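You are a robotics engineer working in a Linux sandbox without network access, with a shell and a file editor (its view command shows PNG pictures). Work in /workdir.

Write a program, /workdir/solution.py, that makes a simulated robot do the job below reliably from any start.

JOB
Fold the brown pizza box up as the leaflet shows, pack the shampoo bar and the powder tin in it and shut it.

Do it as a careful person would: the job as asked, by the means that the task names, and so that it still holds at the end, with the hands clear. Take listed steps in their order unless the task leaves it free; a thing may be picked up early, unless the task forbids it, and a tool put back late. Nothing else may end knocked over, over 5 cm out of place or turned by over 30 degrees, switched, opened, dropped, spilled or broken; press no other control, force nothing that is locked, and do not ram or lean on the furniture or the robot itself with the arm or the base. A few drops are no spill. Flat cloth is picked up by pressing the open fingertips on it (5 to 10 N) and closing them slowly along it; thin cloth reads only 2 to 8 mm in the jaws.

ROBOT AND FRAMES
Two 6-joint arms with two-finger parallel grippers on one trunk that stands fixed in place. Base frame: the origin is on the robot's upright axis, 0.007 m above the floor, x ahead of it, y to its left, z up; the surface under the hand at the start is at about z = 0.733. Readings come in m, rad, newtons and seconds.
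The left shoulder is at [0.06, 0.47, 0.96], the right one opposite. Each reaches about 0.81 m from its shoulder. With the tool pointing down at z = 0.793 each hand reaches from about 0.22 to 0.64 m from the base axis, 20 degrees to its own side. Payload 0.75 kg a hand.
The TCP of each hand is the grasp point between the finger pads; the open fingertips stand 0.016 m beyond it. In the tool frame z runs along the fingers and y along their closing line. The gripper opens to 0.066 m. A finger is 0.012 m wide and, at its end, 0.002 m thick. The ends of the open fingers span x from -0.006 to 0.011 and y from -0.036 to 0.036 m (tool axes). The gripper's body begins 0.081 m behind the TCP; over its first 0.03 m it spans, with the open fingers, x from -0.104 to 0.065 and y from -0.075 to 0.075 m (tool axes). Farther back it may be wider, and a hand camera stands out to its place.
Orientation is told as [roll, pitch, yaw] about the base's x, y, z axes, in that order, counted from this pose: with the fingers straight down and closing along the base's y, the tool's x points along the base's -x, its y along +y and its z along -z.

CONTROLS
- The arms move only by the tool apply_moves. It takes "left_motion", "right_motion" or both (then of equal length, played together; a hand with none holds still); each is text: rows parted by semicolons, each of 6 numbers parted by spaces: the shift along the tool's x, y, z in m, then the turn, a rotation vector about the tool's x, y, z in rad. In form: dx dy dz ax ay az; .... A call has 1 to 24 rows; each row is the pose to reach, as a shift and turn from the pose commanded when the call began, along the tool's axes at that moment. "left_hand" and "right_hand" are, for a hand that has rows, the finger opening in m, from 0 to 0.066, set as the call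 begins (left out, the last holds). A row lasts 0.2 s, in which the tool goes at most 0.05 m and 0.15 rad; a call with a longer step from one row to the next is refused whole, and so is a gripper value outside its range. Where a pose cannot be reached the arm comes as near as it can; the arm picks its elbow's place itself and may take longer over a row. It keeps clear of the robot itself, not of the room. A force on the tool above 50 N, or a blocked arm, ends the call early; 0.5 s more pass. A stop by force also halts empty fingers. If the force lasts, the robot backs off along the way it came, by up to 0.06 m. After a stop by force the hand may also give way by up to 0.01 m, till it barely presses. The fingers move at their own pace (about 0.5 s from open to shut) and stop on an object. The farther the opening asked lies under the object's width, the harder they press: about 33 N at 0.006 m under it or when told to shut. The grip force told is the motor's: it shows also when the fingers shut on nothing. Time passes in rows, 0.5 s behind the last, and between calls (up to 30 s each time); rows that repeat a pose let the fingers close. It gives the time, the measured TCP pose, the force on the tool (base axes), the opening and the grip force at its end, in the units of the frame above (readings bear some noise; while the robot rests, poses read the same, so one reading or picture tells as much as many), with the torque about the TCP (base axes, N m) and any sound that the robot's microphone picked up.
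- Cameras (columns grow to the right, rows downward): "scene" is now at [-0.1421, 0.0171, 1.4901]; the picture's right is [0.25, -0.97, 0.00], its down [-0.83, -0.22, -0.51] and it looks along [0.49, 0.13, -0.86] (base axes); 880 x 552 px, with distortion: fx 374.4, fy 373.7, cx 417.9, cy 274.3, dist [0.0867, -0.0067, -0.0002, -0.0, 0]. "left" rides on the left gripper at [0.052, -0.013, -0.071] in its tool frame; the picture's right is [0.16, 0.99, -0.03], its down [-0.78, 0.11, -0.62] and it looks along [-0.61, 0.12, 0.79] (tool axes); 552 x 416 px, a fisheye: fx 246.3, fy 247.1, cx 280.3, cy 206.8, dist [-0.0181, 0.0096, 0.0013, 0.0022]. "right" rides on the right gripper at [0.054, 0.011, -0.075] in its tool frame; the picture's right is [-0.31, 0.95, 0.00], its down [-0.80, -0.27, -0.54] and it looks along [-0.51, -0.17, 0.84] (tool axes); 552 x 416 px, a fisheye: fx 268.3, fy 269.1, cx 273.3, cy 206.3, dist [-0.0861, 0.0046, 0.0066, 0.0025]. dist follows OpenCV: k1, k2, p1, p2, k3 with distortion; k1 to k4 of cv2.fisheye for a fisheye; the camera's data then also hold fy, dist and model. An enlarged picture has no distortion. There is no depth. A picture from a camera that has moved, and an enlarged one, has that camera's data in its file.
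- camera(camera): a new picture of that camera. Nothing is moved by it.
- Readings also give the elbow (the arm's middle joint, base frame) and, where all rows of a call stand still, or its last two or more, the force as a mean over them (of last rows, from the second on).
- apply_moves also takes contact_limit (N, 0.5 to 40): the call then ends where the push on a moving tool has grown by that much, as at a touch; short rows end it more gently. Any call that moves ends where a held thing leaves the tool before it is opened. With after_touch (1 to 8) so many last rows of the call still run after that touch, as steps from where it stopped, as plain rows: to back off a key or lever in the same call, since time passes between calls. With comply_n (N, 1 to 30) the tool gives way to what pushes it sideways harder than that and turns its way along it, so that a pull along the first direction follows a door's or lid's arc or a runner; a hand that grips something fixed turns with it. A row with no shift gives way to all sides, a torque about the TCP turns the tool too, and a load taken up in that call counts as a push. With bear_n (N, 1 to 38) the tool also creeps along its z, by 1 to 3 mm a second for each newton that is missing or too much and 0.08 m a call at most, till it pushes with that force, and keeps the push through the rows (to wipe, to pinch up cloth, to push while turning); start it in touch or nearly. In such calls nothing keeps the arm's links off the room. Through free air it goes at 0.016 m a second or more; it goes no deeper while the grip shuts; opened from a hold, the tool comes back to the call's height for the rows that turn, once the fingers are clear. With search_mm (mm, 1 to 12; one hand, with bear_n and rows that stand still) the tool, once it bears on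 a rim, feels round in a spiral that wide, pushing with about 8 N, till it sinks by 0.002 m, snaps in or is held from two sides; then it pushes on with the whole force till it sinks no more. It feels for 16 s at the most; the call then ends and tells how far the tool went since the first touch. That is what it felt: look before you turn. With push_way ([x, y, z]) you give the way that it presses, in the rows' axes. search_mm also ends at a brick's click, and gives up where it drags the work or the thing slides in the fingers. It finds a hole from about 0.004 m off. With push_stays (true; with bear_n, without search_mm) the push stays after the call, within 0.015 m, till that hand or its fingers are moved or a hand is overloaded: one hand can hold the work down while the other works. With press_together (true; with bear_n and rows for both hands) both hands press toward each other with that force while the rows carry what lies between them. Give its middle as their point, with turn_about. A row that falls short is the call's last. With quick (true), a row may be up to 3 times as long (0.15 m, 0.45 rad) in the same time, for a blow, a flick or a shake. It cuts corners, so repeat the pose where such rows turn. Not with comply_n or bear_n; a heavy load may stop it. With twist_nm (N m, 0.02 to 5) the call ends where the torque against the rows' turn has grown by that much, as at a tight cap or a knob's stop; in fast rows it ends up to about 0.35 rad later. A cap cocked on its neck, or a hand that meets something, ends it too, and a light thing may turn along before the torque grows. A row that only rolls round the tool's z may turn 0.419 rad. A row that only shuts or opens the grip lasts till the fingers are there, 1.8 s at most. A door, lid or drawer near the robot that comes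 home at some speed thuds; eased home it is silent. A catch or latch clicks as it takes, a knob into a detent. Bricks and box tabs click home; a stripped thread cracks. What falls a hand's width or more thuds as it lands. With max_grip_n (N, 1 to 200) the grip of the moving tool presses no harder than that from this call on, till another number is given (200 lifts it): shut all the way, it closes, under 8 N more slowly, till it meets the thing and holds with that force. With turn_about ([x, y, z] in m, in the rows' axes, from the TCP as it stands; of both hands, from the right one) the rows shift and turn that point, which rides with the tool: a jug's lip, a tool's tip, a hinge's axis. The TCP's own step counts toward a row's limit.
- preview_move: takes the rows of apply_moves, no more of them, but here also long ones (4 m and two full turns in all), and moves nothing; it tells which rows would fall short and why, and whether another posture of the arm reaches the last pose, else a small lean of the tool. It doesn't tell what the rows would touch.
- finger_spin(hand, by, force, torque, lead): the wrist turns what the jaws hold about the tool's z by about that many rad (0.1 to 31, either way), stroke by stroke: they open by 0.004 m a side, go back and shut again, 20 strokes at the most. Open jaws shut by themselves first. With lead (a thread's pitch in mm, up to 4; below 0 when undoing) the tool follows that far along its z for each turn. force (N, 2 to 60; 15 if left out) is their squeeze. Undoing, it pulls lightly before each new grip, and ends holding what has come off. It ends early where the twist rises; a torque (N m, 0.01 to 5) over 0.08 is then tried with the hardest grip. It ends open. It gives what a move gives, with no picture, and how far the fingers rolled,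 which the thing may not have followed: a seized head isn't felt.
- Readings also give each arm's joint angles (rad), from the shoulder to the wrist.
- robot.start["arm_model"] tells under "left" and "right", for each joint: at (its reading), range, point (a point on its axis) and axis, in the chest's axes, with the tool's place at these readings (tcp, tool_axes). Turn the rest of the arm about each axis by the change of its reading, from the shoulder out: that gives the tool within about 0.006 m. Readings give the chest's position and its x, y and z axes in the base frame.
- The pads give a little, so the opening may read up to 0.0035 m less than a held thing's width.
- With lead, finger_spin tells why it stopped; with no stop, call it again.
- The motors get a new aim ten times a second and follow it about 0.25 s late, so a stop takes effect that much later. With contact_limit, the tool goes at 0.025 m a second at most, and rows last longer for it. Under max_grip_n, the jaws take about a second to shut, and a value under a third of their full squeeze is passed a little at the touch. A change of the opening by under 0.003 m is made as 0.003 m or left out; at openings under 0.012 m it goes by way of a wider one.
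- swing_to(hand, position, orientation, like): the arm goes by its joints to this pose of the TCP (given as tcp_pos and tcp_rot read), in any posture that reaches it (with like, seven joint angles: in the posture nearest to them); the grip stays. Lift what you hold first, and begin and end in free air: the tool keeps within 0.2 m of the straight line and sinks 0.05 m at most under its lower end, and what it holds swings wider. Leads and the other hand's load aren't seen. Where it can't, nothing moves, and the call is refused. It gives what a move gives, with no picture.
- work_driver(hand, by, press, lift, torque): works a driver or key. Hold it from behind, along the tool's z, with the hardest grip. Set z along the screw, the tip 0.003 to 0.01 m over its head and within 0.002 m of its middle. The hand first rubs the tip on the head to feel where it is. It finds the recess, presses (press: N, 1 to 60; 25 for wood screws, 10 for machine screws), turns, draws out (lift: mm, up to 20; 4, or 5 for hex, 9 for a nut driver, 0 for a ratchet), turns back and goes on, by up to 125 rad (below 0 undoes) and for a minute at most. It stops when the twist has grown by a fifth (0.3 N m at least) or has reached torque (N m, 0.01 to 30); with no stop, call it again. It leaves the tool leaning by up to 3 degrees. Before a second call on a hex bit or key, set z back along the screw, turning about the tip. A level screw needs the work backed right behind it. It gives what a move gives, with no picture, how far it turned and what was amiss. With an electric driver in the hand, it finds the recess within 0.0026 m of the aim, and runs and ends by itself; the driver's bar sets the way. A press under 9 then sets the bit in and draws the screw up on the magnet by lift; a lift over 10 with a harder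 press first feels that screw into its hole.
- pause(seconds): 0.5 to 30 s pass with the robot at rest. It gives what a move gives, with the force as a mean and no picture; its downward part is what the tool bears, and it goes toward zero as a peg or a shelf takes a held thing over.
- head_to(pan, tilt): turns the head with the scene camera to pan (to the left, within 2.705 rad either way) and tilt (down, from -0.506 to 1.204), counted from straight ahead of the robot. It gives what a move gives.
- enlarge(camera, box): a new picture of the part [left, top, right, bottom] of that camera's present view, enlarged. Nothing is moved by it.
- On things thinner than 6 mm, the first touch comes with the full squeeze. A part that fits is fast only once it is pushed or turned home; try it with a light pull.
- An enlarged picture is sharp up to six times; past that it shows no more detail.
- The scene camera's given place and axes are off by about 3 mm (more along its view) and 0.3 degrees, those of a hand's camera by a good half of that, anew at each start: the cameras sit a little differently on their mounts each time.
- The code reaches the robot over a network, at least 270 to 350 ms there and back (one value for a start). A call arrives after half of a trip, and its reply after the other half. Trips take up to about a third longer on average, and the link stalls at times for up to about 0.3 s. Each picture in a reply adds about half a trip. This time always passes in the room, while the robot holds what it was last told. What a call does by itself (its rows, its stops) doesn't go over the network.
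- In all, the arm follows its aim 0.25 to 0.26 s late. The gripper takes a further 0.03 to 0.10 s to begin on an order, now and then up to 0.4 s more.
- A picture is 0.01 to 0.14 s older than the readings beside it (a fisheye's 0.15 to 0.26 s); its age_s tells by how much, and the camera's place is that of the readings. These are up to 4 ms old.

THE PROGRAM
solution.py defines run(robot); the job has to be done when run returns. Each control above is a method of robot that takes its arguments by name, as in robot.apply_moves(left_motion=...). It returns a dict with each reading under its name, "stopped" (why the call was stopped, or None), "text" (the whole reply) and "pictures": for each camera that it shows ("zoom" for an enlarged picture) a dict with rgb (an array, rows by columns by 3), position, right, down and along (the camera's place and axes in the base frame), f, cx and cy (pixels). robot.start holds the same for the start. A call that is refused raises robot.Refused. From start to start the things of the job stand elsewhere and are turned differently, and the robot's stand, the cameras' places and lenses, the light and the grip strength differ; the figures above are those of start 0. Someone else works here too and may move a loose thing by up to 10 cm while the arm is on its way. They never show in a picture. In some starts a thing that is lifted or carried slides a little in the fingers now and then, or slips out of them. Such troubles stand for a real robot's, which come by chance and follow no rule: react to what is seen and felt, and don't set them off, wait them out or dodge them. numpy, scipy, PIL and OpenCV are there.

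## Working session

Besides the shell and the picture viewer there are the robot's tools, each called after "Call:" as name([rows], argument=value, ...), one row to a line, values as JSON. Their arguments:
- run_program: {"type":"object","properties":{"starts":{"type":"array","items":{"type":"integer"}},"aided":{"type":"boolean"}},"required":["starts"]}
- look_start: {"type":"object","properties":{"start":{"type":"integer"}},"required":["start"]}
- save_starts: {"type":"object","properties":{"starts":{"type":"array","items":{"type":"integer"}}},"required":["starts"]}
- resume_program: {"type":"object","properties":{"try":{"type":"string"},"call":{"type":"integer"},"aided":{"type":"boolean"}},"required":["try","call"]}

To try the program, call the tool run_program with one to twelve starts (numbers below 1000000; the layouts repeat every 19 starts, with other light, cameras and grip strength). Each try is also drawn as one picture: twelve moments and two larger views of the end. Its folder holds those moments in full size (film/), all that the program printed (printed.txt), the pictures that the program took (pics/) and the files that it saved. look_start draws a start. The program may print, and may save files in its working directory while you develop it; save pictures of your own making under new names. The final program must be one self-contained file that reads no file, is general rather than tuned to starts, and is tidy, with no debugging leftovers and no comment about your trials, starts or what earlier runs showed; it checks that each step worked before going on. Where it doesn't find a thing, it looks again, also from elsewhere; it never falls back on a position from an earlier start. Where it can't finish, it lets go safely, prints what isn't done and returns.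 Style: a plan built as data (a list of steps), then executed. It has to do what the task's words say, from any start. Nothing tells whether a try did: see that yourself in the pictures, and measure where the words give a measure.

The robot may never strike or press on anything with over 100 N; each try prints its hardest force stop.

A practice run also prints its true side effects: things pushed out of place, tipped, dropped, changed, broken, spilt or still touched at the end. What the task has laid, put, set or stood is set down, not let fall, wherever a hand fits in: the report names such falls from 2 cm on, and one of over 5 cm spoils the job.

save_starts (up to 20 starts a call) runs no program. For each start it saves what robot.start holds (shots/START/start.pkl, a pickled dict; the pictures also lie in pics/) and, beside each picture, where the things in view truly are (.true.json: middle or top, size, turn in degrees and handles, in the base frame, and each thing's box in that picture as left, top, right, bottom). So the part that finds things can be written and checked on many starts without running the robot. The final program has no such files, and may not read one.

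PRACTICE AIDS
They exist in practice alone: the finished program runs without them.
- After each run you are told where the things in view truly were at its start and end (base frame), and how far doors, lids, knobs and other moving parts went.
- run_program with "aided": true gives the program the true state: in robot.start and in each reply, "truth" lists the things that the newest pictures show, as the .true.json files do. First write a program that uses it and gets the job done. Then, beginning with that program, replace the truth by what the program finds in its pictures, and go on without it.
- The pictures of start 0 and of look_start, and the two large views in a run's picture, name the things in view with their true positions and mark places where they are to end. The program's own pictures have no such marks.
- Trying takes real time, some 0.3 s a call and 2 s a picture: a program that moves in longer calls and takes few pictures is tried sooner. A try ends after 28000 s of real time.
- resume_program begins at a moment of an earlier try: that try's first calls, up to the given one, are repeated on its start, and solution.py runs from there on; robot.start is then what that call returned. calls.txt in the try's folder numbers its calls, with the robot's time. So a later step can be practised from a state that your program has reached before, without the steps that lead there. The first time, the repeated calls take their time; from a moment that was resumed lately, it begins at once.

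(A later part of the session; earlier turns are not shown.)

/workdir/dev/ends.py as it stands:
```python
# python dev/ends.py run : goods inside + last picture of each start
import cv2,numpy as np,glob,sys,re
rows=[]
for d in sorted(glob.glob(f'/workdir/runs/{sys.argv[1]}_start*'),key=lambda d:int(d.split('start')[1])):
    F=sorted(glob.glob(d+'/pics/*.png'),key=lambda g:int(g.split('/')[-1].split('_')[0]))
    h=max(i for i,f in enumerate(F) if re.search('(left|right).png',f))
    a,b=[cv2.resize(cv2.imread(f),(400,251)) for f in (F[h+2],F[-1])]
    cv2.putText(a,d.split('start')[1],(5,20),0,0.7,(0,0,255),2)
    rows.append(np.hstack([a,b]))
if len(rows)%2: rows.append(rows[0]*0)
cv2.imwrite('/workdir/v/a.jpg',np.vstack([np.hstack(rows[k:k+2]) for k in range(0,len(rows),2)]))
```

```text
truly, at the start (base frame, m): brown pizza box middle [0.384, -0.126, 0.735], turned 172.0 degrees; shampoo bar middle [0.375, 0.154, 0.748], turned -99.0 degrees; brown pizza box inside top [0.384, -0.127, 0.736], turned 172.0 degrees; powder tin middle [0.428, 0.234, 0.746], turned -122.0 degrees; goods tray middle [0.401, 0.205, 0.739], turned -6.0 degrees; brown pizza box inner wall middle [0.405, 0.028, 0.735], turned to 0.0 degrees (shut 90.0, open 0.0); brown pizza box wall top middle [0.401, 0.001, 0.735], turned to -0.0 degrees (shut 90.0, open 0.0); brown pizza box front wall middle [0.398, -0.026, 0.735], turned to -0.0 degrees (shut 90.0, open 0.0); brown pizza box right front ear middle [0.293, -0.01, 0.735], turned to -0.0 degrees (shut 90.0, open 0.0); brown pizza box right side middle [0.279, -0.111, 0.735], turned to -0.0 degrees (shut 90.0, open 0.0); brown pizza box left front ear middle [0.502, -0.038, 0.735], turned to -0.0 degrees (shut 90.0, open 0.0); brown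 pizza box right back ear middle [0.266, -0.211, 0.735], turned to 0.0 degrees (shut 90.0, open 0.0); brown pizza box back wall middle [0.37, -0.225, 0.735], turned to -0.0 degrees (shut 90.0, open 0.0); brown pizza box left side middle [0.489, -0.14, 0.735], turned to -0.0 degrees (shut 90.0, open 0.0); brown pizza box right lid wing middle [0.263, -0.31, 0.735], turned to 0.0 degrees (shut 90.0, open 0.0); laundry tub middle [0.682, 0.329, 0.775], turned -99.0 degrees
truly, at the end (base frame, m): brown pizza box middle [0.362, -0.035, 0.735], turned 176.0 degrees; brown pizza box inside top [0.362, -0.037, 0.736], turned 176.0 degrees; powder tin middle [0.396, -0.054, 0.746], turned -140.0 degrees; goods tray middle [0.401, 0.205, 0.739], turned -6.0 degrees
truly, parts that move: brown pizza box inner wall turns from 90 (shut) to 0 (open) degrees: 0 at the start, 0 to 111 on the way, 84.9 at the end; brown pizza box wall top turns from 90 (shut) to 0 (open) degrees: -0 at the start, -0.1 to 98.2 on the way, 94.2 at the end; brown pizza box front wall turns from 90 (shut) to 0 (open) degrees: -0 at the start, -2.9 to 90.8 on the way, 89.4 at the end; brown pizza box right front ear turns from 90 (shut) to 0 (open) degrees: -0 at the start, -17 to 150.7 on the way, 89.6 at the end; brown pizza box right side turns from 90 (shut) to 0 (open) degrees: -0 at the start, -0 to 141.1 on the way, 89.8 at the end; brown pizza box left front ear turns from 90 (shut) to 0 (open) degrees: -0 at the start, -22.8 to 153.6 on the way, 89.6 at the end; brown pizza box right back ear turns from 90 (shut) to 0 (open) degrees: 0 at the start, -17 to 154.1 on the way, 89.4 at the end; brown pizza box back wall turns from 90 (shut) to 0 (open) degrees: -0 at the start, -2.7 to 90.5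 on the way, 87.5 at the end
The box is folded, packed and shut.

start 223: the program ran to its end; ended at 1457 s after 716 calls; force stops 0; side effects: none; picture: runs/118_start223/film.png
truly, at the start (base frame, m): brown pizza box middle [0.416, -0.165, 0.749], turned 177.0 degrees; shampoo bar middle [0.34, 0.171, 0.762], turned -86.0 degrees; brown pizza box inside top [0.416, -0.167, 0.751], turned 177.0 degrees; powder tin middle [0.467, 0.171, 0.762], turned -63.0 degrees; brown pizza box right back ear middle [0.305, -0.259, 0.749], turned to 0.0 degrees (shut 90.0, open 0.0); brown pizza box back wall middle [0.41, -0.265, 0.749], turned to -0.0 degrees (shut 90.0, open 0.0); brown pizza box right side middle [0.311, -0.159, 0.749], turned to -0.0 degrees (shut 90.0, open 0.0); brown pizza box right lid wing middle [0.31, -0.358, 0.749], turned to 0.0 degrees (shut 90.0, open 0.0); brown pizza box lid middle [0.405, -0.361, 0.749], turned to 0.0 degrees (shut 90.0, open 0.0); brown pizza box right front ear middle [0.316, -0.057, 0.749], turned to -0.0 degrees (shut 90.0, open 0.0); brown pizza box left back ear middle [0.516, -0.271, 0.749], turned to 0.0 degrees (shut 90.0, open 0.0); brown pizza box front wall middle [0.422, -0.064, 0.749], turned to -0.0 degrees (shut 90.0, open 0.0); brown pizza box left side middle [0.522, -0.171, 0.749], turned to -0.0 degrees (shut 90.0, open 0.0); brown pizza box wall top middle [0.423, -0.037, 0.749], turned to -0.0 degrees (shut 90.0, open 0.0); brown pizza box left lid wing middle [0.5, -0.369, 0.749], turned to 0.0 degrees (shut 90.0, open 0.0); brown pizza box inner wall middle [0.425, -0.01, 0.749], turned to 0.0 degrees (shut 90.0, open 0.0)
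truly, at the end (base frame, m): brown pizza box middle [0.364, -0.044, 0.749], turned -177.0 degrees; shampoo bar middle [0.344, -0.03, 0.761], turned -88.0 degrees; brown pizza box inside top [0.364, -0.046, 0.751], turned -177.0 degrees; powder tin middle [0.398, -0.072, 0.761], turned -75.0 degrees; laundry tub middle [0.556, 0.41, 0.792], turned -86.0 degrees; checked towel middle [0.58, 0.435, 0.78], its own corners [[0.49, 0.414, 0.753], [0.564, 0.35, 0.753], [0.68, 0.524, 0.852], [0.532, 0.37, 0.788]], 20% lying open; goods tray middle [0.405, 0.175, 0.754], turned -96.0 degrees
truly, parts that move: brown pizza box right back ear turns from 90 (shut) to 0 (open) degrees: 0 at the start, -3 to 154.1 on the way, 89.4 at the end; brown pizza box back wall turns from 90 (shut) to 0 (open) degrees: -0 at the start, -4.8 to 90.5 on the way, 87.5 at the end; brown pizza box right side turns from 90 (shut) to 0 (open) degrees: -0 at the start, -0 to 135.2 on the way, 89.5 at the end; brown pizza box right lid wing turns from 90 (shut) to 0 (open) degrees: 0 at the start, 0 to 171.4 on the way, 95.5 at the end; brown pizza box lid turns from 90 (shut) to 0 (open) degrees: 0 at the start, -0.2 to 94.3 on the way, 94.3 at the end; brown pizza box right front ear turns from 90 (shut) to 0 (open) degrees: -0 at the start, -3.1 to 150.5 on the way, 89.6 at the end; brown pizza box left back ear turns from 90 (shut) to 0 (open) degrees: 0 at the start, -22.1 to 155.8 on the way, 89.4 at the end; brown pizza box front wall turns from 90 (shut) to 0 (open) degrees: -0 at the start, -2.5 to 90.8 on the way, 89.4 at the end
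The box is folded, packed and shut.
```

```bash
cd /workdir && ls && wc -l solution.py src/*.py && cmp solution.py dev/final_118.py && echo same && python dev/ends.py 118
```

```text
dev
dry.sh
e43.py
e44.py
e45.py
e46.py
e47.py
ed.py
geo.py
lg.sh
mk.py
mk.sh
mont.py
pics
rect.py
runs
shots
show.sh
sm.sh
solution.py
src
start0
tab.py
v
  2073 solution.py
   123 src/10_geometry.py
   296 src/20_robot.py
   121 src/30_box.py
   217 src/40_vision.py
    90 src/45_goods_vision.py
   214 src/50_job.py
   714 src/60_fold.py
   163 src/70_pack.py
   135 src/90_plan.py
  4146 total
same
```

```bash
cd /workdir && cat src/60_fold.py
```

```text
# ------------------------------------------------------------------------------ room to work in
# A stand is where on the bench the box is best worked on. It tells where along the box's y the
# work lies, the best x, y and heading for that point, how much of a departure from each matters
# alike, and how much free bench the work needs toward the far side, the front and the back.

Stand = namedtuple('Stand', 'focus best tolerance reach')
FLAT_STAND = Stand(0, (390, -160, 0), (30, 70, 20), (140, 185, 70))
SIDE_STAND = Stand(-92, (398, -277, 3), (10, 45, 9), (126, 195, 85))
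EAR_STAND = Stand(0, (362, -185, 3), (12, 30, 6), (122, 197, 50))
ROLLING_STAND = Stand(0, (372, -188, 3), (10, 25, 7), (135, 110, 50))
WING_STAND = Stand(0, (378, -45, 4), (7, 45, 3), (124, 104, 85))
PACKING_STAND = Stand(0, (368, -45, 3), (10, 38, 6), (153, 104, 155))
OFF_PLATE_STAND = Stand(0, (368, -45, 3), (10, 38, 4), (110, 104, 155))
NOTCH, NOTCH_MOUTH, BLANK_MIDDLE = np.array([(97, -134, 0), (116, -144, 0), (0, -60, 0)])


def clutter(job):
    """Points on the outlines of all else that is on the bench, and of the bench itself.

    Those that the box has come to hide beyond its far side or front are kept from the last look.
    """
    middle, reach = np.array([440, -180, job.level(0)]), np.array([201, 480])
    view = job.close_up_around(middle, reach)
    x, y, _ = carry(inverse(job.box.place), job.clutter).T
    hidden = veiled(job.box, view, job.clutter, middle[2]) & (x + np.maximum(y, 0) > 40)
    return np.vstack([outlines(job.box, view, middle, reach, 0, 3), job.clutter[hidden]])


def misfit(job, stand, place):
    """How far a pose is from a stand, and how deep it takes box and hands into the clutter."""
    far, front, back = stand.reach
    room = half_planes(np.array([(-95, front), (far - 35, front), (far, front - 60),
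                                 (far, -340), (80, -340), (-95, -back)]))
    depths = (room[2] - carry(inverse(place), job.clutter)[:, :2] @ room[:2]).min(axis=1)
    spot = np.r_[carry(place, stand.focus * Y)[:2], heading(place[:, 0])]
    return (depths.max(initial=0) / 5) ** 2 + np.sum(((spot - stand.best) / stand.tolerance) ** 2)


def stand_place(job, stand):
    """The pose nearest to a stand at which the box and the hands keep clear of the clutter."""
    steps = np.mgrid[-1.5:2.1:0.5, -5:1.1:0.25, -2.5:2.6:0.5].reshape(3, -1).T
    return min((pose((x, y, job.level(0)), turn(angle * Z)) @ pose(-stand.focus * Y)
                for x, y, angle in stand.best + stand.tolerance * steps),
               key=lambda place: misfit(job, stand, place))


def pin(job, arm, point, axes, force, opening=WIDE_OPEN):
    """Holds the box down by setting both fingertips on one of its points."""
    place = job.box.at(point, axes)
    if arm.push.any() and np.linalg.norm(difference(arm.aim, place)[:3]) < 6:
        arm.move(rows=3)
        return
    unpin(job, arm)
    arm.hop(shifted(place, 25 * Z), job.level(OVER_WALLS), opening)
    place = job.look().at(point, axes)
    arm.move(shifted(place, 25 * Z), shifted(place, 8 * Z), place, stride=8)
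    arm.move(push=-force * Z, rows=4)
    if point[2] == CARD:
        arm.gauge()
        arm.move()


def unpin(job, arm):
    if arm.push.any():
        arm.move(push=NO_PUSH, rows=3)
        arm.move(shifted(arm.aim, 6 * Z), job.lifted(arm.aim), stride=15, rows=2)


def clear_view(job):
    for arm in job.arms:
        unpin(job, arm)
        if arm.aim[2, 3] < job.level(230):
            arm.travel(job.lifted(arm.aim, 230))
        arm.park()


def choose_goal(job, stand):
    clear_view(job)
    job.look()
    job.clutter = clutter(job)
    job.stand, job.goal = stand, stand_place(job, stand)


def crowding(job, place):
    """How deep the clutter reaches into the room that a hand needs at the box's far side."""
    from_hand = np.abs(carry(inverse(place), job.clutter)[:, :2] - (105, -35))
    return np.sort(np.r_[np.full(10, -np.inf), ((50, 95) - from_hand).min(axis=1)])[-10]


def strain(job, place):
    """Above zero if a blank's far side is too far off or too crowded to be pried up."""
    overreach = job.right.stretch(place @ pose((100, 0, 60), upright(0, 0, 90))) - 565
    return max(overreach, crowding(job, place))


def towed(place, shift, steps=6):
    """Where a blank ends that is drawn along by its notch: it swings round as it trails."""
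    for _ in range(steps):
        notch, middle = carry(place, [NOTCH, BLANK_MIDDLE])
        swing = np.cross(notch - middle, shift / steps) / (np.sum((notch - middle) ** 2) + 135 ** 2)
        place = shifted(swung(notch, np.degrees(swing)) @ place, shift / steps)
    return place


def tow_blank(job):
    """Hooks the fingers between the far wing and ear and draws the far side within reach."""
    arm = job.right

    def cost(shift):
        place = towed(job.box.place, shift)
        overreach = arm.stretch(pose(carry(place, NOTCH), leaning(azimuth, 8))) - 570
        return misfit(job, FLAT_STAND, place) + max(0, strain(job, place) / 4 + 5, overreach) ** 2

    for slack in (0, 4, 8, 12):
        choose_goal(job, FLAT_STAND)
        if strain(job, job.box.place) < slack:
            return
        azimuth = heading(arm.shoulder - carry(job.box.place, NOTCH))
        axes = arm.roomiest([leaning(azimuth, lean) for lean in (8, 16, 24, 32)],
                            carry(job.box.place, [NOTCH_MOUTH]))
        arm.hop(pose(carry(job.box.place, NOTCH_MOUTH + 25 * Z), axes), job.level(OVER_WALLS), 0)
        mouth, notch = (pose(point, axes) for point in carry(job.look().place, [NOTCH_MOUTH, NOTCH]))
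        shift = min((job.box.way(turn(angle * Z) @ X) * length
                     for angle in range(150, 271, 10) for length in range(20, 161, 14)), key=cost)
        arm.move(shifted(mouth, 25 * Z), shifted(mouth, 6 * Z), mouth, stride=8)
        arm.move(notch, push=2 * unit(notch[:3, 3] - mouth[:3, 3]) - 2.5 * Z, rows=5)
        arm.move(push=2.5 * (unit(shift) - Z), rows=2)
        arm.move(pose(notch[:3, 3] + shift, leaning(azimuth, 8)), stride=8)
        job.box = job.box.moved(towed(job.box.place, shift))
        unpin(job, arm)


def take_wall(job, grasp, flare=(0, 0, 0)):
    """The right hand grips a wall from above, whose top may lean out by twice the flare."""
    arm, wide = job.right, shifted(grasp, flare)
    arm.hop(job.lifted(job.box.place @ wide, 68), job.box.outline()[:, 2].max() + 30, 50)
    place = job.look().place
    arm.move(job.lifted(place @ wide, 68), place @ wide, stride=15)
    arm.grip_card(place @ grasp, rows=5)


def leave_wall(job):
    job.right.move(grip=44, push=NO_PUSH, rows=3)
    job.right.move(job.lifted(job.right.aim))


def at_goal(job, slack=1):
    miss = difference(job.goal, job.look().place)
    return np.linalg.norm(miss[:2]) < 9 * slack and abs(miss[5]) < 3.5 * slack


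def take_side(job, side, tilt=0, spin=90):
    """The right hand grips a raised side; returns its pose in the box's axes."""
    grasp = pose((SIDES[side] * HALF_WIDTH, -35 - tilt, 13), upright(0, tilt, spin))
    take_wall(job, grasp, 7 * SIDES[side] * X)
    return grasp


def bring_to_goal(job, grasp):
    job.right.move(job.goal @ grasp, stride=10, swivel=2)
    job.box = job.box.moved(job.goal)


def slide_box(job, stand):
    """Slides the box to a stand by a raised side, unless it stands well enough already."""
    if job.stand == stand and at_goal(job, slack=1.7):
        return
    choose_goal(job, stand)
    for slack in (1, 1, 1.4, 2, 3):
        if at_goal(job, slack) or misfit(job, stand, job.box.place) < 1.3:
            return
        place = job.box.place
        awkward = place[0, 3] > 425 or max(crowding(job, place), crowding(job, job.goal)) > 34
        side = 'near' if awkward and job.box.angles['near side'] > 60 else 'far'
        bring_to_goal(job, take_side(job, side))
        leave_wall(job)
    raise Trouble('the box does not stay where it is put')


# ------------------------------------------------------------------------------ sides and ears
# A pry suits a side that rests below some angle. It tells where along the crease the jaws bite,
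# how far beyond it the inner fingertip is set down and comes to rest, and the forces at work.

Pry = namedtuple('Pry', 'below along landing out touch force bite narrowest')
PRIES = (Pry(14, -92, -4, 3, 8, 22, 20, 34), Pry(30, 0, -7, -6, 12, 12, 10, 30),
         Pry(180, 0, -7, -6, 10, 10, 16, 0))


def astride(box, panel, out, height, lean, opening):
    """The pose of jaws across the crease of a side, from the place of their inner fingertip.

    That tip is `out` beyond the crease and the hand leans outward by `lean`. Where it would come
    into line with the forearm, it also leans along the crease.
    """
    point, axis = CREASES[panel]
    outward, tilt = np.cross(Z, axis), turn(-lean * axis)
    bearing = heading(HALF_WIDTH * X - carry(inverse(box.place), SHOULDERS['right']))
    skew = np.clip(0.66 * (27 - bearing), 0, 22) * panel.startswith('far')
    inner = outward * (point @ outward + out) + (height + 5.5 * sin(skew)) * Z
    return box.at(inner + tilt @ outward * opening / 2, tilt @ upright(0, skew, 90))


def as_felt(box, arm):
    """The box, shifted by as much as the hand that pins it has come to rest beside its aim."""
    return box.moved(shifted(box.place, arm.miss * (1, 1, 0)))


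def pry(job, panel, lean):
    """Bends a lying side a little further up; tells whether the jaws have shut on its faces.

    One fingertip pins the card at the crease while the other bites the free edge and rocks
    upward. A flat side needs a hard bite, so the first tip then sits in the slit beside an ear.
    """
    arm, angle = job.right, job.box.angles[panel]
    _, along, landing, out, touch, force, bite, narrowest = next(
        stage for stage in PRIES if angle < stage.below)
    box, span = job.box.moved(job.box.at(along * Y)), WALL * cos(min(angle, 70)) - out - 1
    wide = span + 8 + out - landing
    arm.move(*(astride(box, panel, landing, height + WALL * sin(angle), lean, wide)
               for height in (24, 12)), grip=wide, stride=15, rows=2)
    arm.move(astride(box, panel, landing, 12, lean, wide), stride=15)
    arm.move(astride(box, panel, landing, CARD, lean, wide), stride=3)
    arm.move(push=-touch * Z, rows=3)
    arm.gauge()
    if narrowest:
        arm.move(astride(box, panel, out, CARD, lean, span), grip=narrowest, squeeze=4 + bite / 5,
                 rows=7)
        box, span = as_felt(box, arm), arm.opening
        arm.move(astride(box, panel, out, CARD, lean, span), push=-force * Z, rows=2)
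    arm.move(astride(box, panel, out, CARD, lean, span if narrowest else span / 2),
             grip=narrowest, squeeze=bite, rows=3 if narrowest else 6)
    if arm.opening > 12:
        span, leans = arm.opening, np.linspace(lean, -42, 24)
        arm.move(*(astride(box, panel, out, CARD, lean, span) for lean in leans),
                 push=-min(force, 14) * Z)
        lean = leans[-1] + 9
        arm.move(astride(box, panel, out, CARD, lean, arm.opening), push=-8 * Z, rows=3)
    if 0.6 < arm.opening < 12:
        return True
    arm.move(astride(box, panel, out, CARD, lean, arm.opening + 4), push=NO_PUSH, rows=2)
    span = arm.opening + 14
    arm.move(astride(box, panel, out, CARD + 8, lean, span), grip=span, rows=2)
    arm.move(astride(box, panel, -6, 55, 0, wide), grip=wide, rows=6)
    return False


def raise_side(job, side):
    """Pries a side off the table until it can be gripped, and bends it past upright."""
    arm, panel = job.right, f'{side} side'
    arm.hop(astride(job.look(), panel, -6, 60, 0, 60), job.level(OVER_WALLS), WIDE_OPEN)
    for lean in (2, 3, 3.7, 2.5, 1.5, 3.3, 1, 4.3, 2, 2.5, 3):
        flat = job.look({panel: (0, 110)}).angles[panel] < 8
        if pry(job, panel, lean if flat else 0):
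            break
    else:
        raise Trouble('it does not come off the table')
    arm.move(astride(job.box, panel, -4, 4, 0, CARD), push=-5 * Z, rows=3)
    job.expect({panel: 90})
    box = job.look({panel: (0, 120)})
    arm.grip_card(astride(box, panel, -1.5, 4, 0, CARD), rows=4)
    arm.move(astride(box, panel, -3, 4, -41, CARD), swivel=3)
    arm.move(astride(box, panel, -1.5, 5, 5, CARD), push=NO_PUSH, swivel=4.5)
    arm.move(astride(box, panel, -15, 8, 0, 44), grip=44, rows=3)
    arm.move(job.lifted(arm.aim))
    job.expect({panel: 68})


def bend_over(arm, box, panel, angles, most_lean, most_force):
    """With its jaws astride a half-raised panel, the hand bends it through the given angles.

    One fingertip pins the card to the table beside the crease while the other does the bending.
    The hand always goes back the way it came, lest the panel jam between its fingers.
    """
    width, inside, force = np.ptp(PANELS[panel].outline[:, 0]), 38, 16

    def bend(angle):
        lean = np.interp(angle, (76, 88, 109), (3, 16, most_lean))
        out, up, _ = turn((angle - lean) * Z) @ (width, -1.5, 0) + turn(-lean * Z) @ (inside, -1.5, 0)
        opening = max(out - 0.087 * up,
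                      (inside * sin(angle) + 1.5 * cos(angle) + 1.5) / sin(angle - lean))
        arm.move(astride(box, panel, -inside, CARD, -lean, opening), grip=opening - 2.5,
                 push=-force * Z, rows=3)

    arm.move(*(astride(box, panel, -inside, height, -3, WIDE_OPEN) for height in (9, CARD)), rows=3)
    arm.move(push=-force * Z, rows=3)
    box = as_felt(box, arm)
    try:
        for reached in angles:
            force = np.clip(force + 28 - np.linalg.norm(arm.told('contact_force')), 6, most_force)
            bend(reached)
    finally:
        force = min(force, 12)
        for angle in np.linspace(reached - 9, 78, 5):
            bend(angle)
    arm.move(astride(box, panel, -inside, 8, 0, 60), grip=60, push=NO_PUSH, rows=2)


def crease_side(job, side):
    """Bends a side so far over the base that it springs back to upright."""
    arm, panel = job.right, f'{side} side'
    arm.hop(astride(job.box, panel, -33, 70, 0, WIDE_OPEN), job.level(OVER_WALLS), WIDE_OPEN)
    box = job.look()
    arm.move(*(astride(box, panel, -33, height, 0, WIDE_OPEN) for height in (70, 14)), stride=15)
    bend_over(arm, box, panel, np.linspace(78, 138 + 3 * SIDES[side], 7), 47, 20)
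    arm.move(astride(box, panel, -28, OVER_WALLS, 0, 60))
    job.expect({panel: 80})


def hold_blank(job, across):
    """The left hand holds the blank down by its front edge, to one side of the middle."""
    point = np.array([28 if across > 0 else -40, 166, CARD])
    azimuths = heading(job.box.way(Y)) + np.array([0, -8, 8, -16, 16])
    axes = job.left.roomiest([leaning(azimuth, 38) for azimuth in azimuths],
                             carry(job.box.place, [point - 30 * Z, point + 25 * Z]))
    pin(job, job.left, point, job.box.place[:3, :3].T @ axes, 16, 56)


def fold_ear(job, side, end, tilt):
    """Grips an ear from above and turns it so far in that it springs back to a right angle.

    The hand is tilted along the ear by as much as keeps it clear of the other hand.
< truncated lines 322-378 >
...)
    left.move(scoop((-50, 194, 40)), scoop((-50, 192, 8)))
    left.move(scoop((-50, 188, 1.5)), rows=3)
    left.move(scoop((-50, 164, 1.5)), stride=5)
    job.link.play(Stroke(left, [scoop(on_inner_wall(15, 8, 32))]), Stroke(right, [held], -4 * Z),
                  stride=6)
    left.move(*(scoop(on_inner_wall(*stage)) for stage in ((28, 10, 30), (45, 10, 26))), stride=8)
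    places = [start @ nudge(difference(start, goal) * share) for share in (0.4, 0.75, 1, 1)]
    job.link.play(Stroke(left, [scoop(on_inner_wall(wall, 10, 26), place)
                                for wall, place in zip((58, 70, 82, 90), places)]),
                  Stroke(right, [place @ inverse(start) @ held for place in places]),
                  stride=7, swivel=1.7)
    job.box = job.box.moved(goal).folded({'front wall': 45})
    left.move(scoop((-50, 105, 95)), scoop((-50, 135, 120)), stride=12)
    leave_wall(job)


def change_sides(job):
    """The right hand holds each side upright in turn, so that its ear slips in under the fold."""
    job.expect({'front wall': 90, 'roll': max(40, job.box.angles['roll']), 'far front ear': 104,
                'near front ear': 90, 'near side': 84, 'far side': 82})
    leave_wall(job)
    take_side(job, 'far', *CLEAR_OF_FRONT)
    job.right.move(push=-4 * Z, rows=2)


def turn_over(job):
    """The left hand turns the inner wall over the ears and holds it down there.

    The more bent it is already, the less it resists, and the nearer to its crease it is held.
    """
    left, wall, roll = job.left, job.box.angles['front wall'], job.box.angles['roll']
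    bent = roll / 40

    def finger(wall, roll, reach, short=0):
        overhang = (46 - reach) * max(0, cos(wall + 2 * roll))
        return job.box.at(on_inner_wall(wall, roll, reach) + (-5, overhang + short, 0),
                          leaning(np.interp(wall, (55, 90), (92, 130)), 35))

    def press(inward, down):
        left.move(finger(90, 45, 28 - 7 * bent), push=-3 * Z, stride=5)
        left.move(shifted(left.aim, job.box.way((0, -inward, -down))), push=-4 * Z, rows=4)

    start, end = (wall, roll, 33 - 20 * bent), (90, max(roll + 8, 12), 33 - 20 * bent)
    left.hop(job.lifted(finger(*start, 25), 115), job.level(130), 0)
    left.move(finger(*start, 25), stride=15)
    job.bends['roll'] = 90
    left.move(*(finger(*stage, 3) for stage in np.linspace(start, end, 10)), stride=10)
    left.move(finger(90, 28 + 17 * bent, 34 - 13 * bent), push=job.box.way((0, -2, -1)), stride=5)
    press(0, 4)
    change_sides(job)
    left.move(finger(90, 38 + 7 * bent, 28 - 7 * bent), push=-3 * bent * Z, rows=4)
    press(6, 10)


def catch_fold(job):
    """The left hand takes a wall astride that was turned over before, and rights and holds it."""
    left, wall, axes = job.left, job.box.angles['front wall'], leaning(120, 35, 84)

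    def saddle(angle, up, opening, short=0):
        frame = Box(np.eye(4)).folded({'front wall': angle}).frames()['front wall']
        outer_tip = carry(frame, (-62, HALF_LENGTH + up, -CARD / 2 - short))
        return job.box.at(outer_tip - axes[:, 1] * opening / 2, axes)

    left.hop(saddle(wall, 75, WIDE_OPEN, 12), job.level(130), WIDE_OPEN)
    left.move(saddle(wall, 36, WIDE_OPEN, 8),
              *(saddle(angle, 36, WIDE_OPEN) for angle in np.linspace(wall, 93, 7)), stride=8)
    left.move(saddle(90, 36, 44), grip=44, rows=3)
    left.move(saddle(87, 26, 44), push=-3 * Z, stride=5)
    if left.opening > 52:
        raise Trouble('the fold is not between the fingers')
    change_sides(job)
    left.move(saddle(78, 36, 44), push=NO_PUSH, rows=4)
    left.move(saddle(90, 30, 44), saddle(90, 18, 44), push=-4 * Z, stride=4)


def roll_front(job):
    """Gets the left hand to hold the front wall upright with its inner wall over the ears."""
    job.stand, job.goal = ROLLING_STAND, stand_place(job, ROLLING_STAND)
    bring_to_goal(job, take_side(job, 'near', *CLEAR_OF_FRONT))
    job.right.move(push=-4 * Z, rows=2)
    job.expect({'near side': 90})
    rolled = job.look({'front wall': (15, 92)}).angles['roll'] > 44
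    (catch_fold if rolled else turn_over)(job)
    job.expect({'front wall': 88, 'roll': 54, 'far front ear': 90, 'near front ear': 90,
                'near side': 90, 'far side': 89})
    leave_wall(job)


def lock_front(job):
    """The right hand squeezes the rolled wall together; the left presses its tabs home.

    The jaws shut on a slant, which lifts the tabs over the floor instead of wedging them on it.
    """
    left, right = job.left, job.right

    def clamp(y, height, lean=0):
        return job.box.at((45, y, height), upright(14, lean, 0))

    def on_top(height, lean):
        return job.box.at((-52, 58, height), leaning(141 - heading(job.box.way(X)) / 2, lean))

    right.hop(clamp(10, OVER_WALLS, -10), job.level(OVER_WALLS), 54)
    if job.look({'front wall': (30, 90)}).angles['front wall'] < 58:
        raise Trouble('the wall has slipped from the left hand')
    flattest = next((lean for lean in range(48, 38, -1) if plate_gap(on_top(44, lean)) > 10), 38)
    right.move(clamp(71, 80, 12))
    right.move(clamp(71, 42, 12), stride=7)
    right.move(clamp(62, 33, 8), grip=33, rows=4)
    right.move(clamp(63, 26), rows=3)
    left.move(job.lifted(left.aim, 76), on_top(72, flattest), push=NO_PUSH, stride=10)
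    left.move(on_top(49, flattest), grip=0, stride=6)
    for slant, first, meanwhile, last in ((6, 18, 10, 26), (8, 25, 20, 31), (10, 30, 4, 34)):
        left.move(push=-first * Z, rows=3)
        right.move(clamp(66, 11, -slant), grip=27, push=-2 * Z, rows=4)
        right.move(clamp(69, 11, -slant), grip=20, rows=3)
        left.move(push=-meanwhile * Z, rows=2)
        right.move(clamp(73, 13, 2), grip=0, push=NO_PUSH, rows=8)
        if 5 < right.opening < 12:
            right.move(clamp(73, 12), grip=0, squeeze=8, push=-7 * Z, rows=3)
            left.move(push=-last * Z, rows=8)
        if job.link.clicks >= TABS:
            break
    leave_wall(job)
    left.move(push=-28 * Z, rows=12)
    unpin(job, left)
    clear_view(job)


def front_angles(wall, roll, sides):
    return {'front wall': wall, 'roll': roll,
            **{f'{side} {part}': sides for side in SIDES for part in ('side', 'front ear')}}


def front_locked(job):
    """A check that both tabs have clicked and that the front wall stays upright by itself."""
    shut = front_angles(90, 90, 89)
    sprung = front_angles(KEPT_BEND * 90, KEPT_BEND * job.bends.get('roll', 3), 79)
    if job.link.clicks < TABS:
        job.expect(sprung)
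        job.look({'front wall': (15, 92), 'roll': (0, job.bends.get('roll', 3)),
                  **{f'{side} side': (70, 92) for side in SIDES}})
        return False
    job.expect(shut)
    seen, view = job.look({'front wall': (15, 92), 'roll': (50, 90)}), job.box_view()
    holds = seen.angles['front wall'] > 73 or support(seen.folded(shut), view) > support(seen, view)
    job.expect(shut if holds else sprung)
    job.link.clicks *= holds
    return holds


def raise_back_wall(job):
    """Holding the front wall, tips the box up onto its back wall and down again."""
    arm, grasp = job.right, pose((0, 73, 18), upright(0, 0, 0))
    take_wall(job, grasp)
    bring_to_goal(job, grasp)
    tipped = [job.box.place @ swung((0, -HALF_LENGTH, CARD / 2), angle * X) @ grasp
              for angle in np.linspace(0, 93, 24)]
    arm.move(*tipped, push=-4 * Z)
    arm.move(*tipped[::-1], push=NO_PUSH)
    job.expect({'back wall': 33, 'lid': 3})
    leave_wall(job)
    clear_view(job)


# -------------------------------------------------------------------------------------- the lid

def brace(job):
    """The left hand holds the box down by the top of its front wall."""
    if not job.left.push.any():
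        pin(job, job.left, (0, 66, 51), upright(0, 50, -90), 18)


def behind_lid(job, target, opening):
    """Brings the right hand round the raised lid to a pose behind it."""
    arm, box = job.right, job.box
    if carry(inverse(box.place), arm.aim[:3, 3])[1] > -140 or arm.aim[2, 3] > job.level(250):
        arm.travel(job.lifted(arm.aim, 250), box.at((-40, -320, 250), upright(0, -40, 0)))
    edge = carry(inverse(box.place) @ box.frames()['lid'], (0, FLAP_CREASE - 45, 0))[1] - 35
    ends = [shifted(place, box.way(Y) * min(0, edge - carry(inverse(box.place), place[:3, 3])[1]))
            for place in (arm.aim, target)]
    arm.travel(*ends, target, grip=opening)
    arm.settle()


def fold_lid_panel(job, panel, point, slant, lifts, top):
    """Grips a wing or the flap by its faces and bends it over, with the lid at the given lifts."""
    arm, back = job.right, np.array([sin(slant), -cos(slant), 0])

    def grasp(lift, angle, short=0):
        frame = job.box.folded({'back wall': lift, panel: angle}).frames()[panel]
        return frame @ pose(np.r_[point, 0] + short * back, pointing(-back, Z))

    def sweep(start, end, count):
        arm.move(*(grasp(*stage) for stage in np.linspace(start, end, count)), swivel=7.5)

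    brace(job)
    rest, start = job.box.angles['back wall'], job.box.angles[panel]
    low = max(rest, 38)
    behind_lid(job, with_axes(grasp(rest, start, 55), grasp(low, start)), 50)
    rest = job.look().angles['back wall']
    arm.move(*(with_axes(grasp(rest, start, short), grasp(low, start)) for short in (55, 0)),
             stride=15)
    arm.grip_card(grasp(low, start), squeeze=15, rows=7)
    sweep((low, start), (lifts[0] or low, start), 10)
    sweep((lifts[0] or low, start), (lifts[1], top), 22)
    sweep((lifts[1], top), (rest + 3, top / 2), 14)
    arm.move(grip=34, rows=3)
    arm.move(grasp(rest + 3, top / 2, 60 if panel == 'flap' else 110))
    job.expect({panel: top / 2})


def crease_wing(job, side):
    """Presses the lid to the table and bends a wing so far that it springs back to upright."""
    arm, panel, radius = job.right, f'{side} wing', 130

    def under_hand(lift):
        return job.box.moved(job.box.at(-(HALF_LENGTH + radius * cos(lift)) * Y))

    def over_lid(lift, height=12):
        return astride(under_hand(lift), panel, -31, radius * sin(lift) + height, 0, WIDE_OPEN)

    brace(job)
    arm.hop(over_lid(job.box.angles['back wall'], 70), job.box.outline()[:, 2].max() + 45, WIDE_OPEN)
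    lifts = np.linspace(job.look().angles['back wall'], 0, 5)
    top = job.overbend(panel, 167 + 2 * SIDES[side])
    arm.move(over_lid(lifts[0], 70), *map(over_lid, lifts), stride=15)
    bend_over(arm, under_hand(0), panel, np.linspace(58, top, 11), 30, 24 + 4 * SIDES[side])
    arm.move(over_lid(0, OVER_WALLS))
    job.expect({panel: 90, 'back wall': 2, 'lid': 0})


def lid_frames(box, swing, flap=0):
    """The panels' frames with the lid swung by an angle from lying flat: 180 is shut."""
    wall = min(swing, 90)
    return box.folded({'back wall': wall, 'lid': swing - wall, 'flap': flap}).frames()


def crease_lid(job):
    """Pushes the lid over from behind, after which it stands about upright."""
    arm, spin = job.right, 90 + 1.4 * min(0, heading(job.box.way(X)))

    def push(swing, short=0):
        off = CARD / 2 + np.interp(swing, (60, 100, 180), (5, 3, 1)) + short
        point = carry(lid_frames(job.box, swing)['lid'], (0, LID_CREASE - 95, -off))
        return pose(point, job.box.way(upright(0, -np.interp(swing, (50, 180), (80, 10)), spin)))

    brace(job)
    start = job.box.angles['back wall'] + job.box.angles['lid']
    behind_lid(job, push(start, 14), 60)
    job.look()
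    arm.move(*map(push, np.linspace(start - 2, 152, 24)))
    arm.move(*map(push, np.linspace(152, 70, 17)))
    job.expect({'back wall': 48, 'lid': 28})


def at_front(job, y, height):
    return job.box.at((0, y, height), upright(0, 55, -90))


def lid_swing(box):
    return box.angles['back wall'] + box.angles['lid']


def flap_inside(box):
    swing = lid_swing(box)
    return swing > 167 and box.angles['flap'] > np.interp(swing, (170, 177), (64, 45))


def tuck_flap(job):
    """The right hand brings back wall and lid over while the left tucks the flap in."""
    left, right = job.left, job.right

    def straddle(swing, short=0):
        behind = job.box.at((0, -80, 35))[:3, 3]
        line = carry(lid_frames(job.box, swing)['lid'],
                     np.linspace((0, LID_CREASE - 20, -2.5), (0, LID_CREASE - 70, -2.5), 200))
        on_lid = line[np.abs(np.linalg.norm(line - behind, axis=1) - 60).argmin()]
        axes = pointing(np.cross(on_lid - behind, job.box.way(X)), on_lid - behind)
        return pose((behind + on_lid) / 2 - short * job.box.way(Y), axes)

    def on_flap(swing, flap):
        point = carry(lid_frames(job.box, swing, flap)['flap'], (0, FLAP_CREASE - 20, -3.5))
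        return with_axes(pose(point), at_front(job, 0, 0))

    if flap_inside(job.box):
        return
    brace(job)
    right.travel(straddle(125, 80), grip=60)
    right.settle()
    job.look()
    right.move(straddle(125, 50), *map(straddle, np.linspace(125, 155, 8)), stride=8)
    left.move(push=NO_PUSH, rows=3)
    left.move(at_front(job, 80, 58))
    for bend in (118, 126, 134):
        left.move(at_front(job, 120, 65), at_front(job, 120, 125))
        job.expect({'back wall': 88, 'lid': 60})
        box = job.look({'lid': (30, 95), 'flap': (-20, 92)})
        if flap_inside(box):
            return
        if lid_swing(box) < 138:
            raise Trouble('the lid is caught on a wall')
        lag, bends = np.clip(155 - lid_swing(box), 0, 14), np.linspace(24, bend, 12)
        ajar, swings = 159 - lag / 2, np.linspace(155, 167 + lag, 10)
        left.move(shifted(on_flap(ajar, bends[0]), 10 * Z))
        left.move(*(on_flap(ajar, flap) for flap in bends), push=job.box.way((0, -2.5, -1)))
        job.link.play(Stroke(left, [on_flap(swing, bend) for swing in np.linspace(ajar, 169, 10)]),
                      Stroke(right, list(map(straddle, swings)), job.box.way((0, 3, -2))))
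        left.move(at_front(job, 90, 68), push=NO_PUSH, stride=6)
        right.move(push=-2 * Z)
        left.move(at_front(job, 125, 85))
        job.expect({'back wall': 87, 'lid': 82, 'flap': 92})
        if flap_inside(job.look({'flap': (0, 92)})):
            return
        right.move(*map(straddle, swings[::-1]), push=NO_PUSH)
    raise Trouble('the flap does not go in')


def press_lid(job):
    """Presses the lid home and gives its creases time to take the new shape."""
    left, right = job.left, job.right
    left.hop(at_front(job, 50, 92), job.level(100), WIDE_OPEN)
    left.move(at_front(job, 52, 54), stride=6)
    left.move(push=-8 * Z, rows=4)
    if right.push.any():
        right.move(right.aim @ pose(-60 * Z), push=NO_PUSH)
    job.link.call('pause', seconds=10)
    clear_view(job)
    job.expect({crease: 90 for crease in job.box.angles if crease})


def stays_shut(job):
    job.link.call('pause', seconds=10)
    box = job.look({'lid': (20, 100), 'back wall': (40, 90), 'flap': (-25, 90)})
    return lid_swing(box) > 176 and flap_inside(box)
```

View /workdir/v/a.jpg

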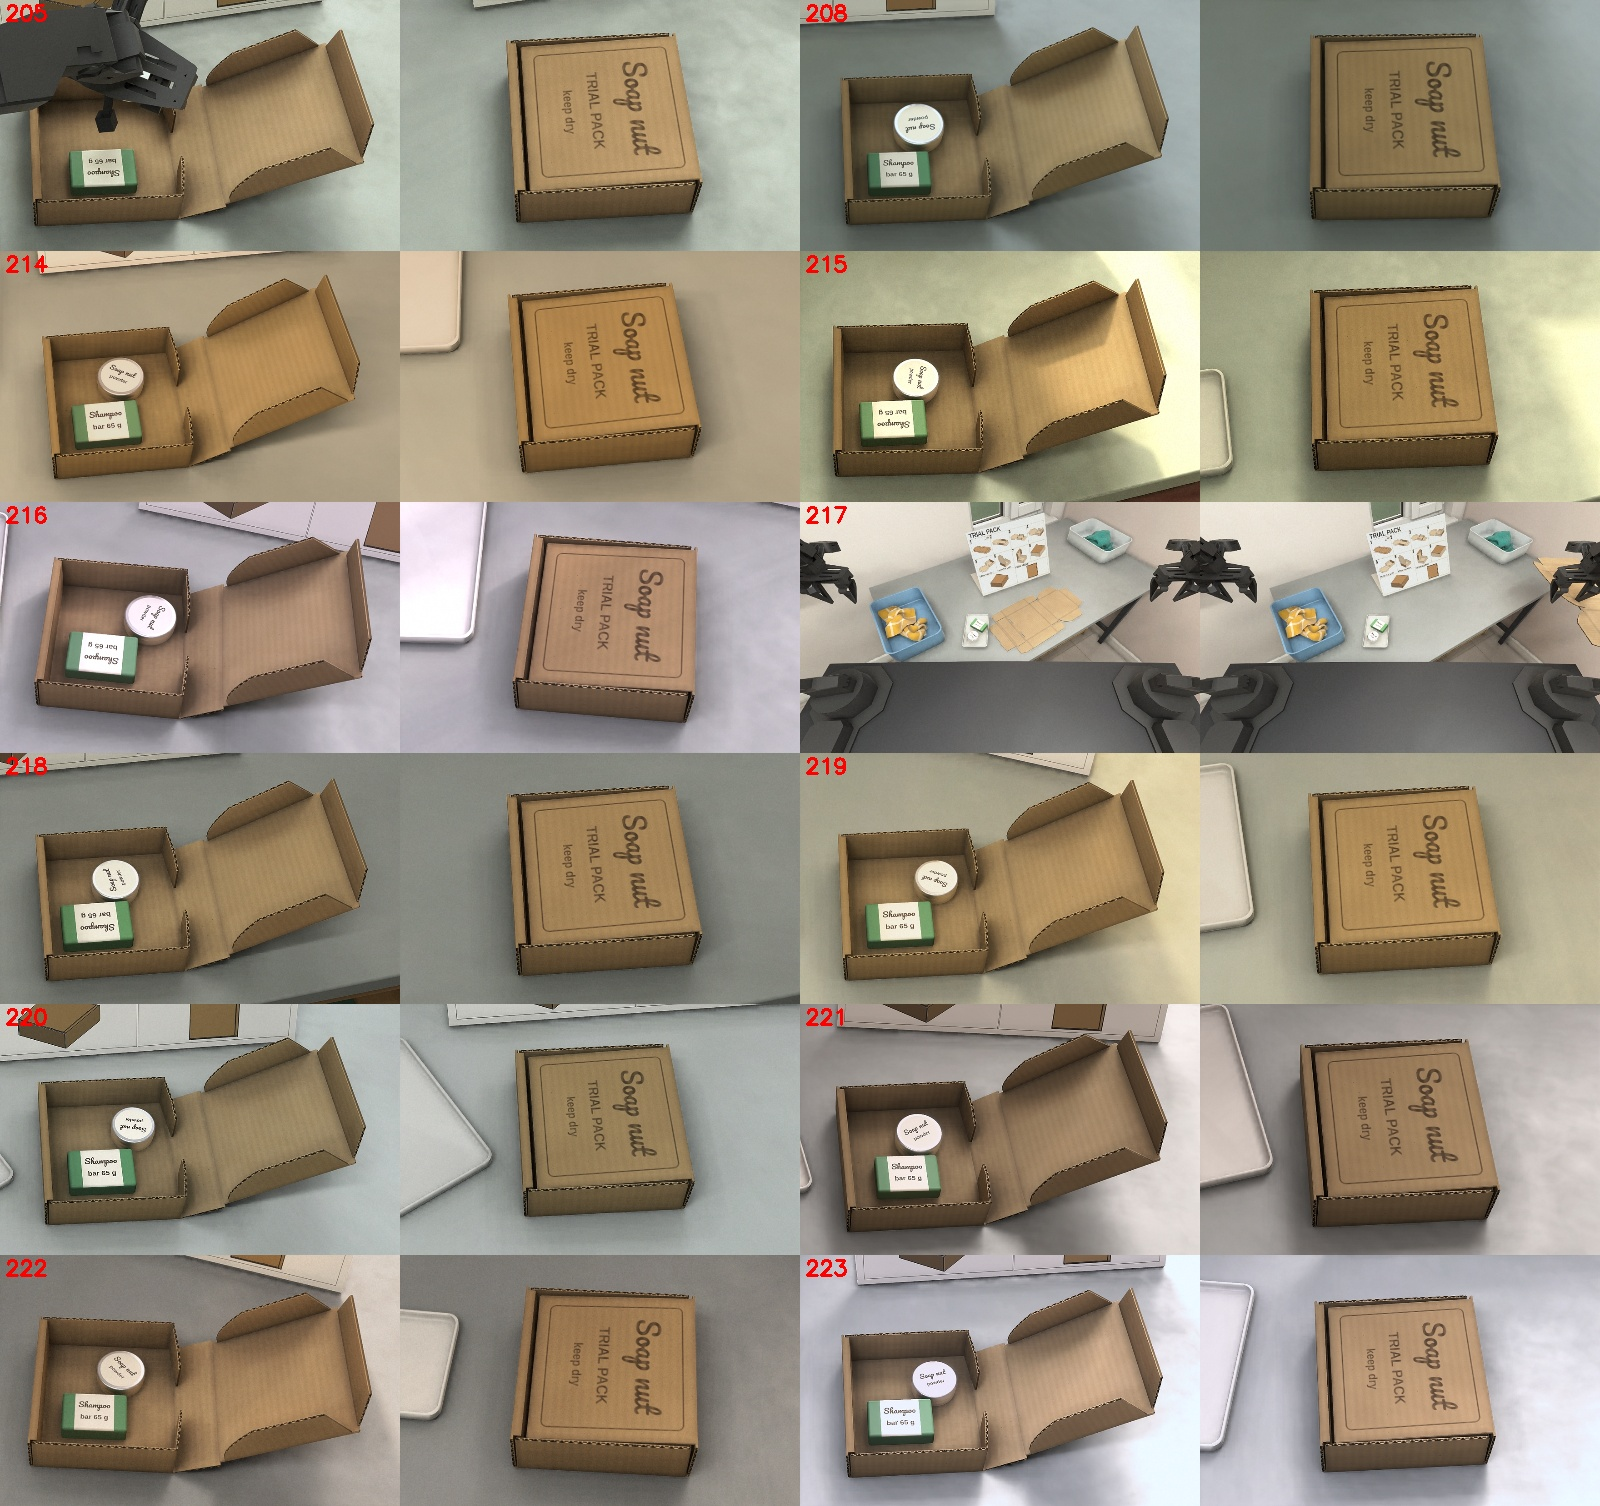

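```bash
cd /workdir && ls runs/118_start217 && ls runs/118_start217/pics | head -80 && cat runs/118_start217/printed.txt && wc -l runs/118_start217/calls.txt && cat dev/last.py
```

```text
calls.txt
film
film.png
pics
printed.txt
solution.py
000_left.json
000_left.png
000_right.json
000_right.png
000_scene.json
000_scene.png
002_scene.json
002_scene.png
008_scene.json
008_scene.png
009_zoom.json
009_zoom.png
010_zoom.json
010_zoom.png
014_right.json
014_right.png
018_right.json
018_right.png
022_right.json
022_right.png
026_right.json
026_right.png
030_right.json
030_right.png
034_right.json
034_right.png
038_right.json
038_right.png
042_right.json
042_right.png
050_left.json
050_left.png
054_left.json
054_left.png
058_left.json
058_left.png
062_left.json
062_left.png
066_left.json
066_left.png
069_left.json
069_left.png
073_left.json
073_left.png
077_left.json
077_left.png
080_zoom.json
080_zoom.png
081_scene.json
081_scene.png
082_zoom.json
082_zoom.png
083_zoom.json
083_zoom.png
087_zoom.json
087_zoom.png
098_zoom.json
098_zoom.png
099_scene.json
099_scene.png
100_zoom.json
100_zoom.png
101_zoom.json
101_zoom.png
102_zoom.json
102_zoom.png
106_zoom.json
106_zoom.png
121_zoom.json
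121_zoom.png
136_zoom.json
136_zoom.png
153_zoom.json
153_zoom.png
161_zoom.json
161_zoom.png
168_zoom.json
168_zoom.png
171_zoom.json
171_zoom.png
Trying to raise the near side: the box is not to be made out.
Trying to raise the near side: the box is not to be made out.
Trying to raise the near side: the box is not to be made out.
Trying to raise the near side: the box is not to be made out.
Not done: raise the near side; crease the near side; fold the far front ear in; fold the far back ear in; fold the near front ear in; fold the near back ear in; raise the front wall; roll and lock the front wall; raise the back wall; see that the front wall holds; fold the near wing; fold the far wing; crease the far wing; crease the near wing; raise the back wall anew; see that the front wall holds; fold the flap; see that the front wall holds; pack the bar; pack the tin; crease the lid; shut the lid.
295 runs/118_start217/calls.txt
# python dev/last.py run from to cols width
import cv2,numpy as np,glob,sys
d,a,b,c,w=sys.argv[1],*map(int,sys.argv[2:6])
F=sorted(glob.glob(f'/workdir/runs/{d}/pics/*.png'),key=lambda g:int(g.split('/')[-1].split('_')[0]))[a:b or None]
im=[cv2.resize(cv2.imread(f),(w,w*552//880)) for f in F]
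for i,f in zip(im,F): cv2.putText(i,f.split('/')[-1][:-4],(5,15),0,0.5,(0,0,255),1)
im+=[im[0]*0]*(-len(im)%c)
cv2.imwrite('/workdir/v/'+(sys.argv[6] if len(sys.argv)>6 else 'a')+'.jpg',np.vstack([np.hstack(im[k:k+c]) for k in range(0,len(im),c)]))
```

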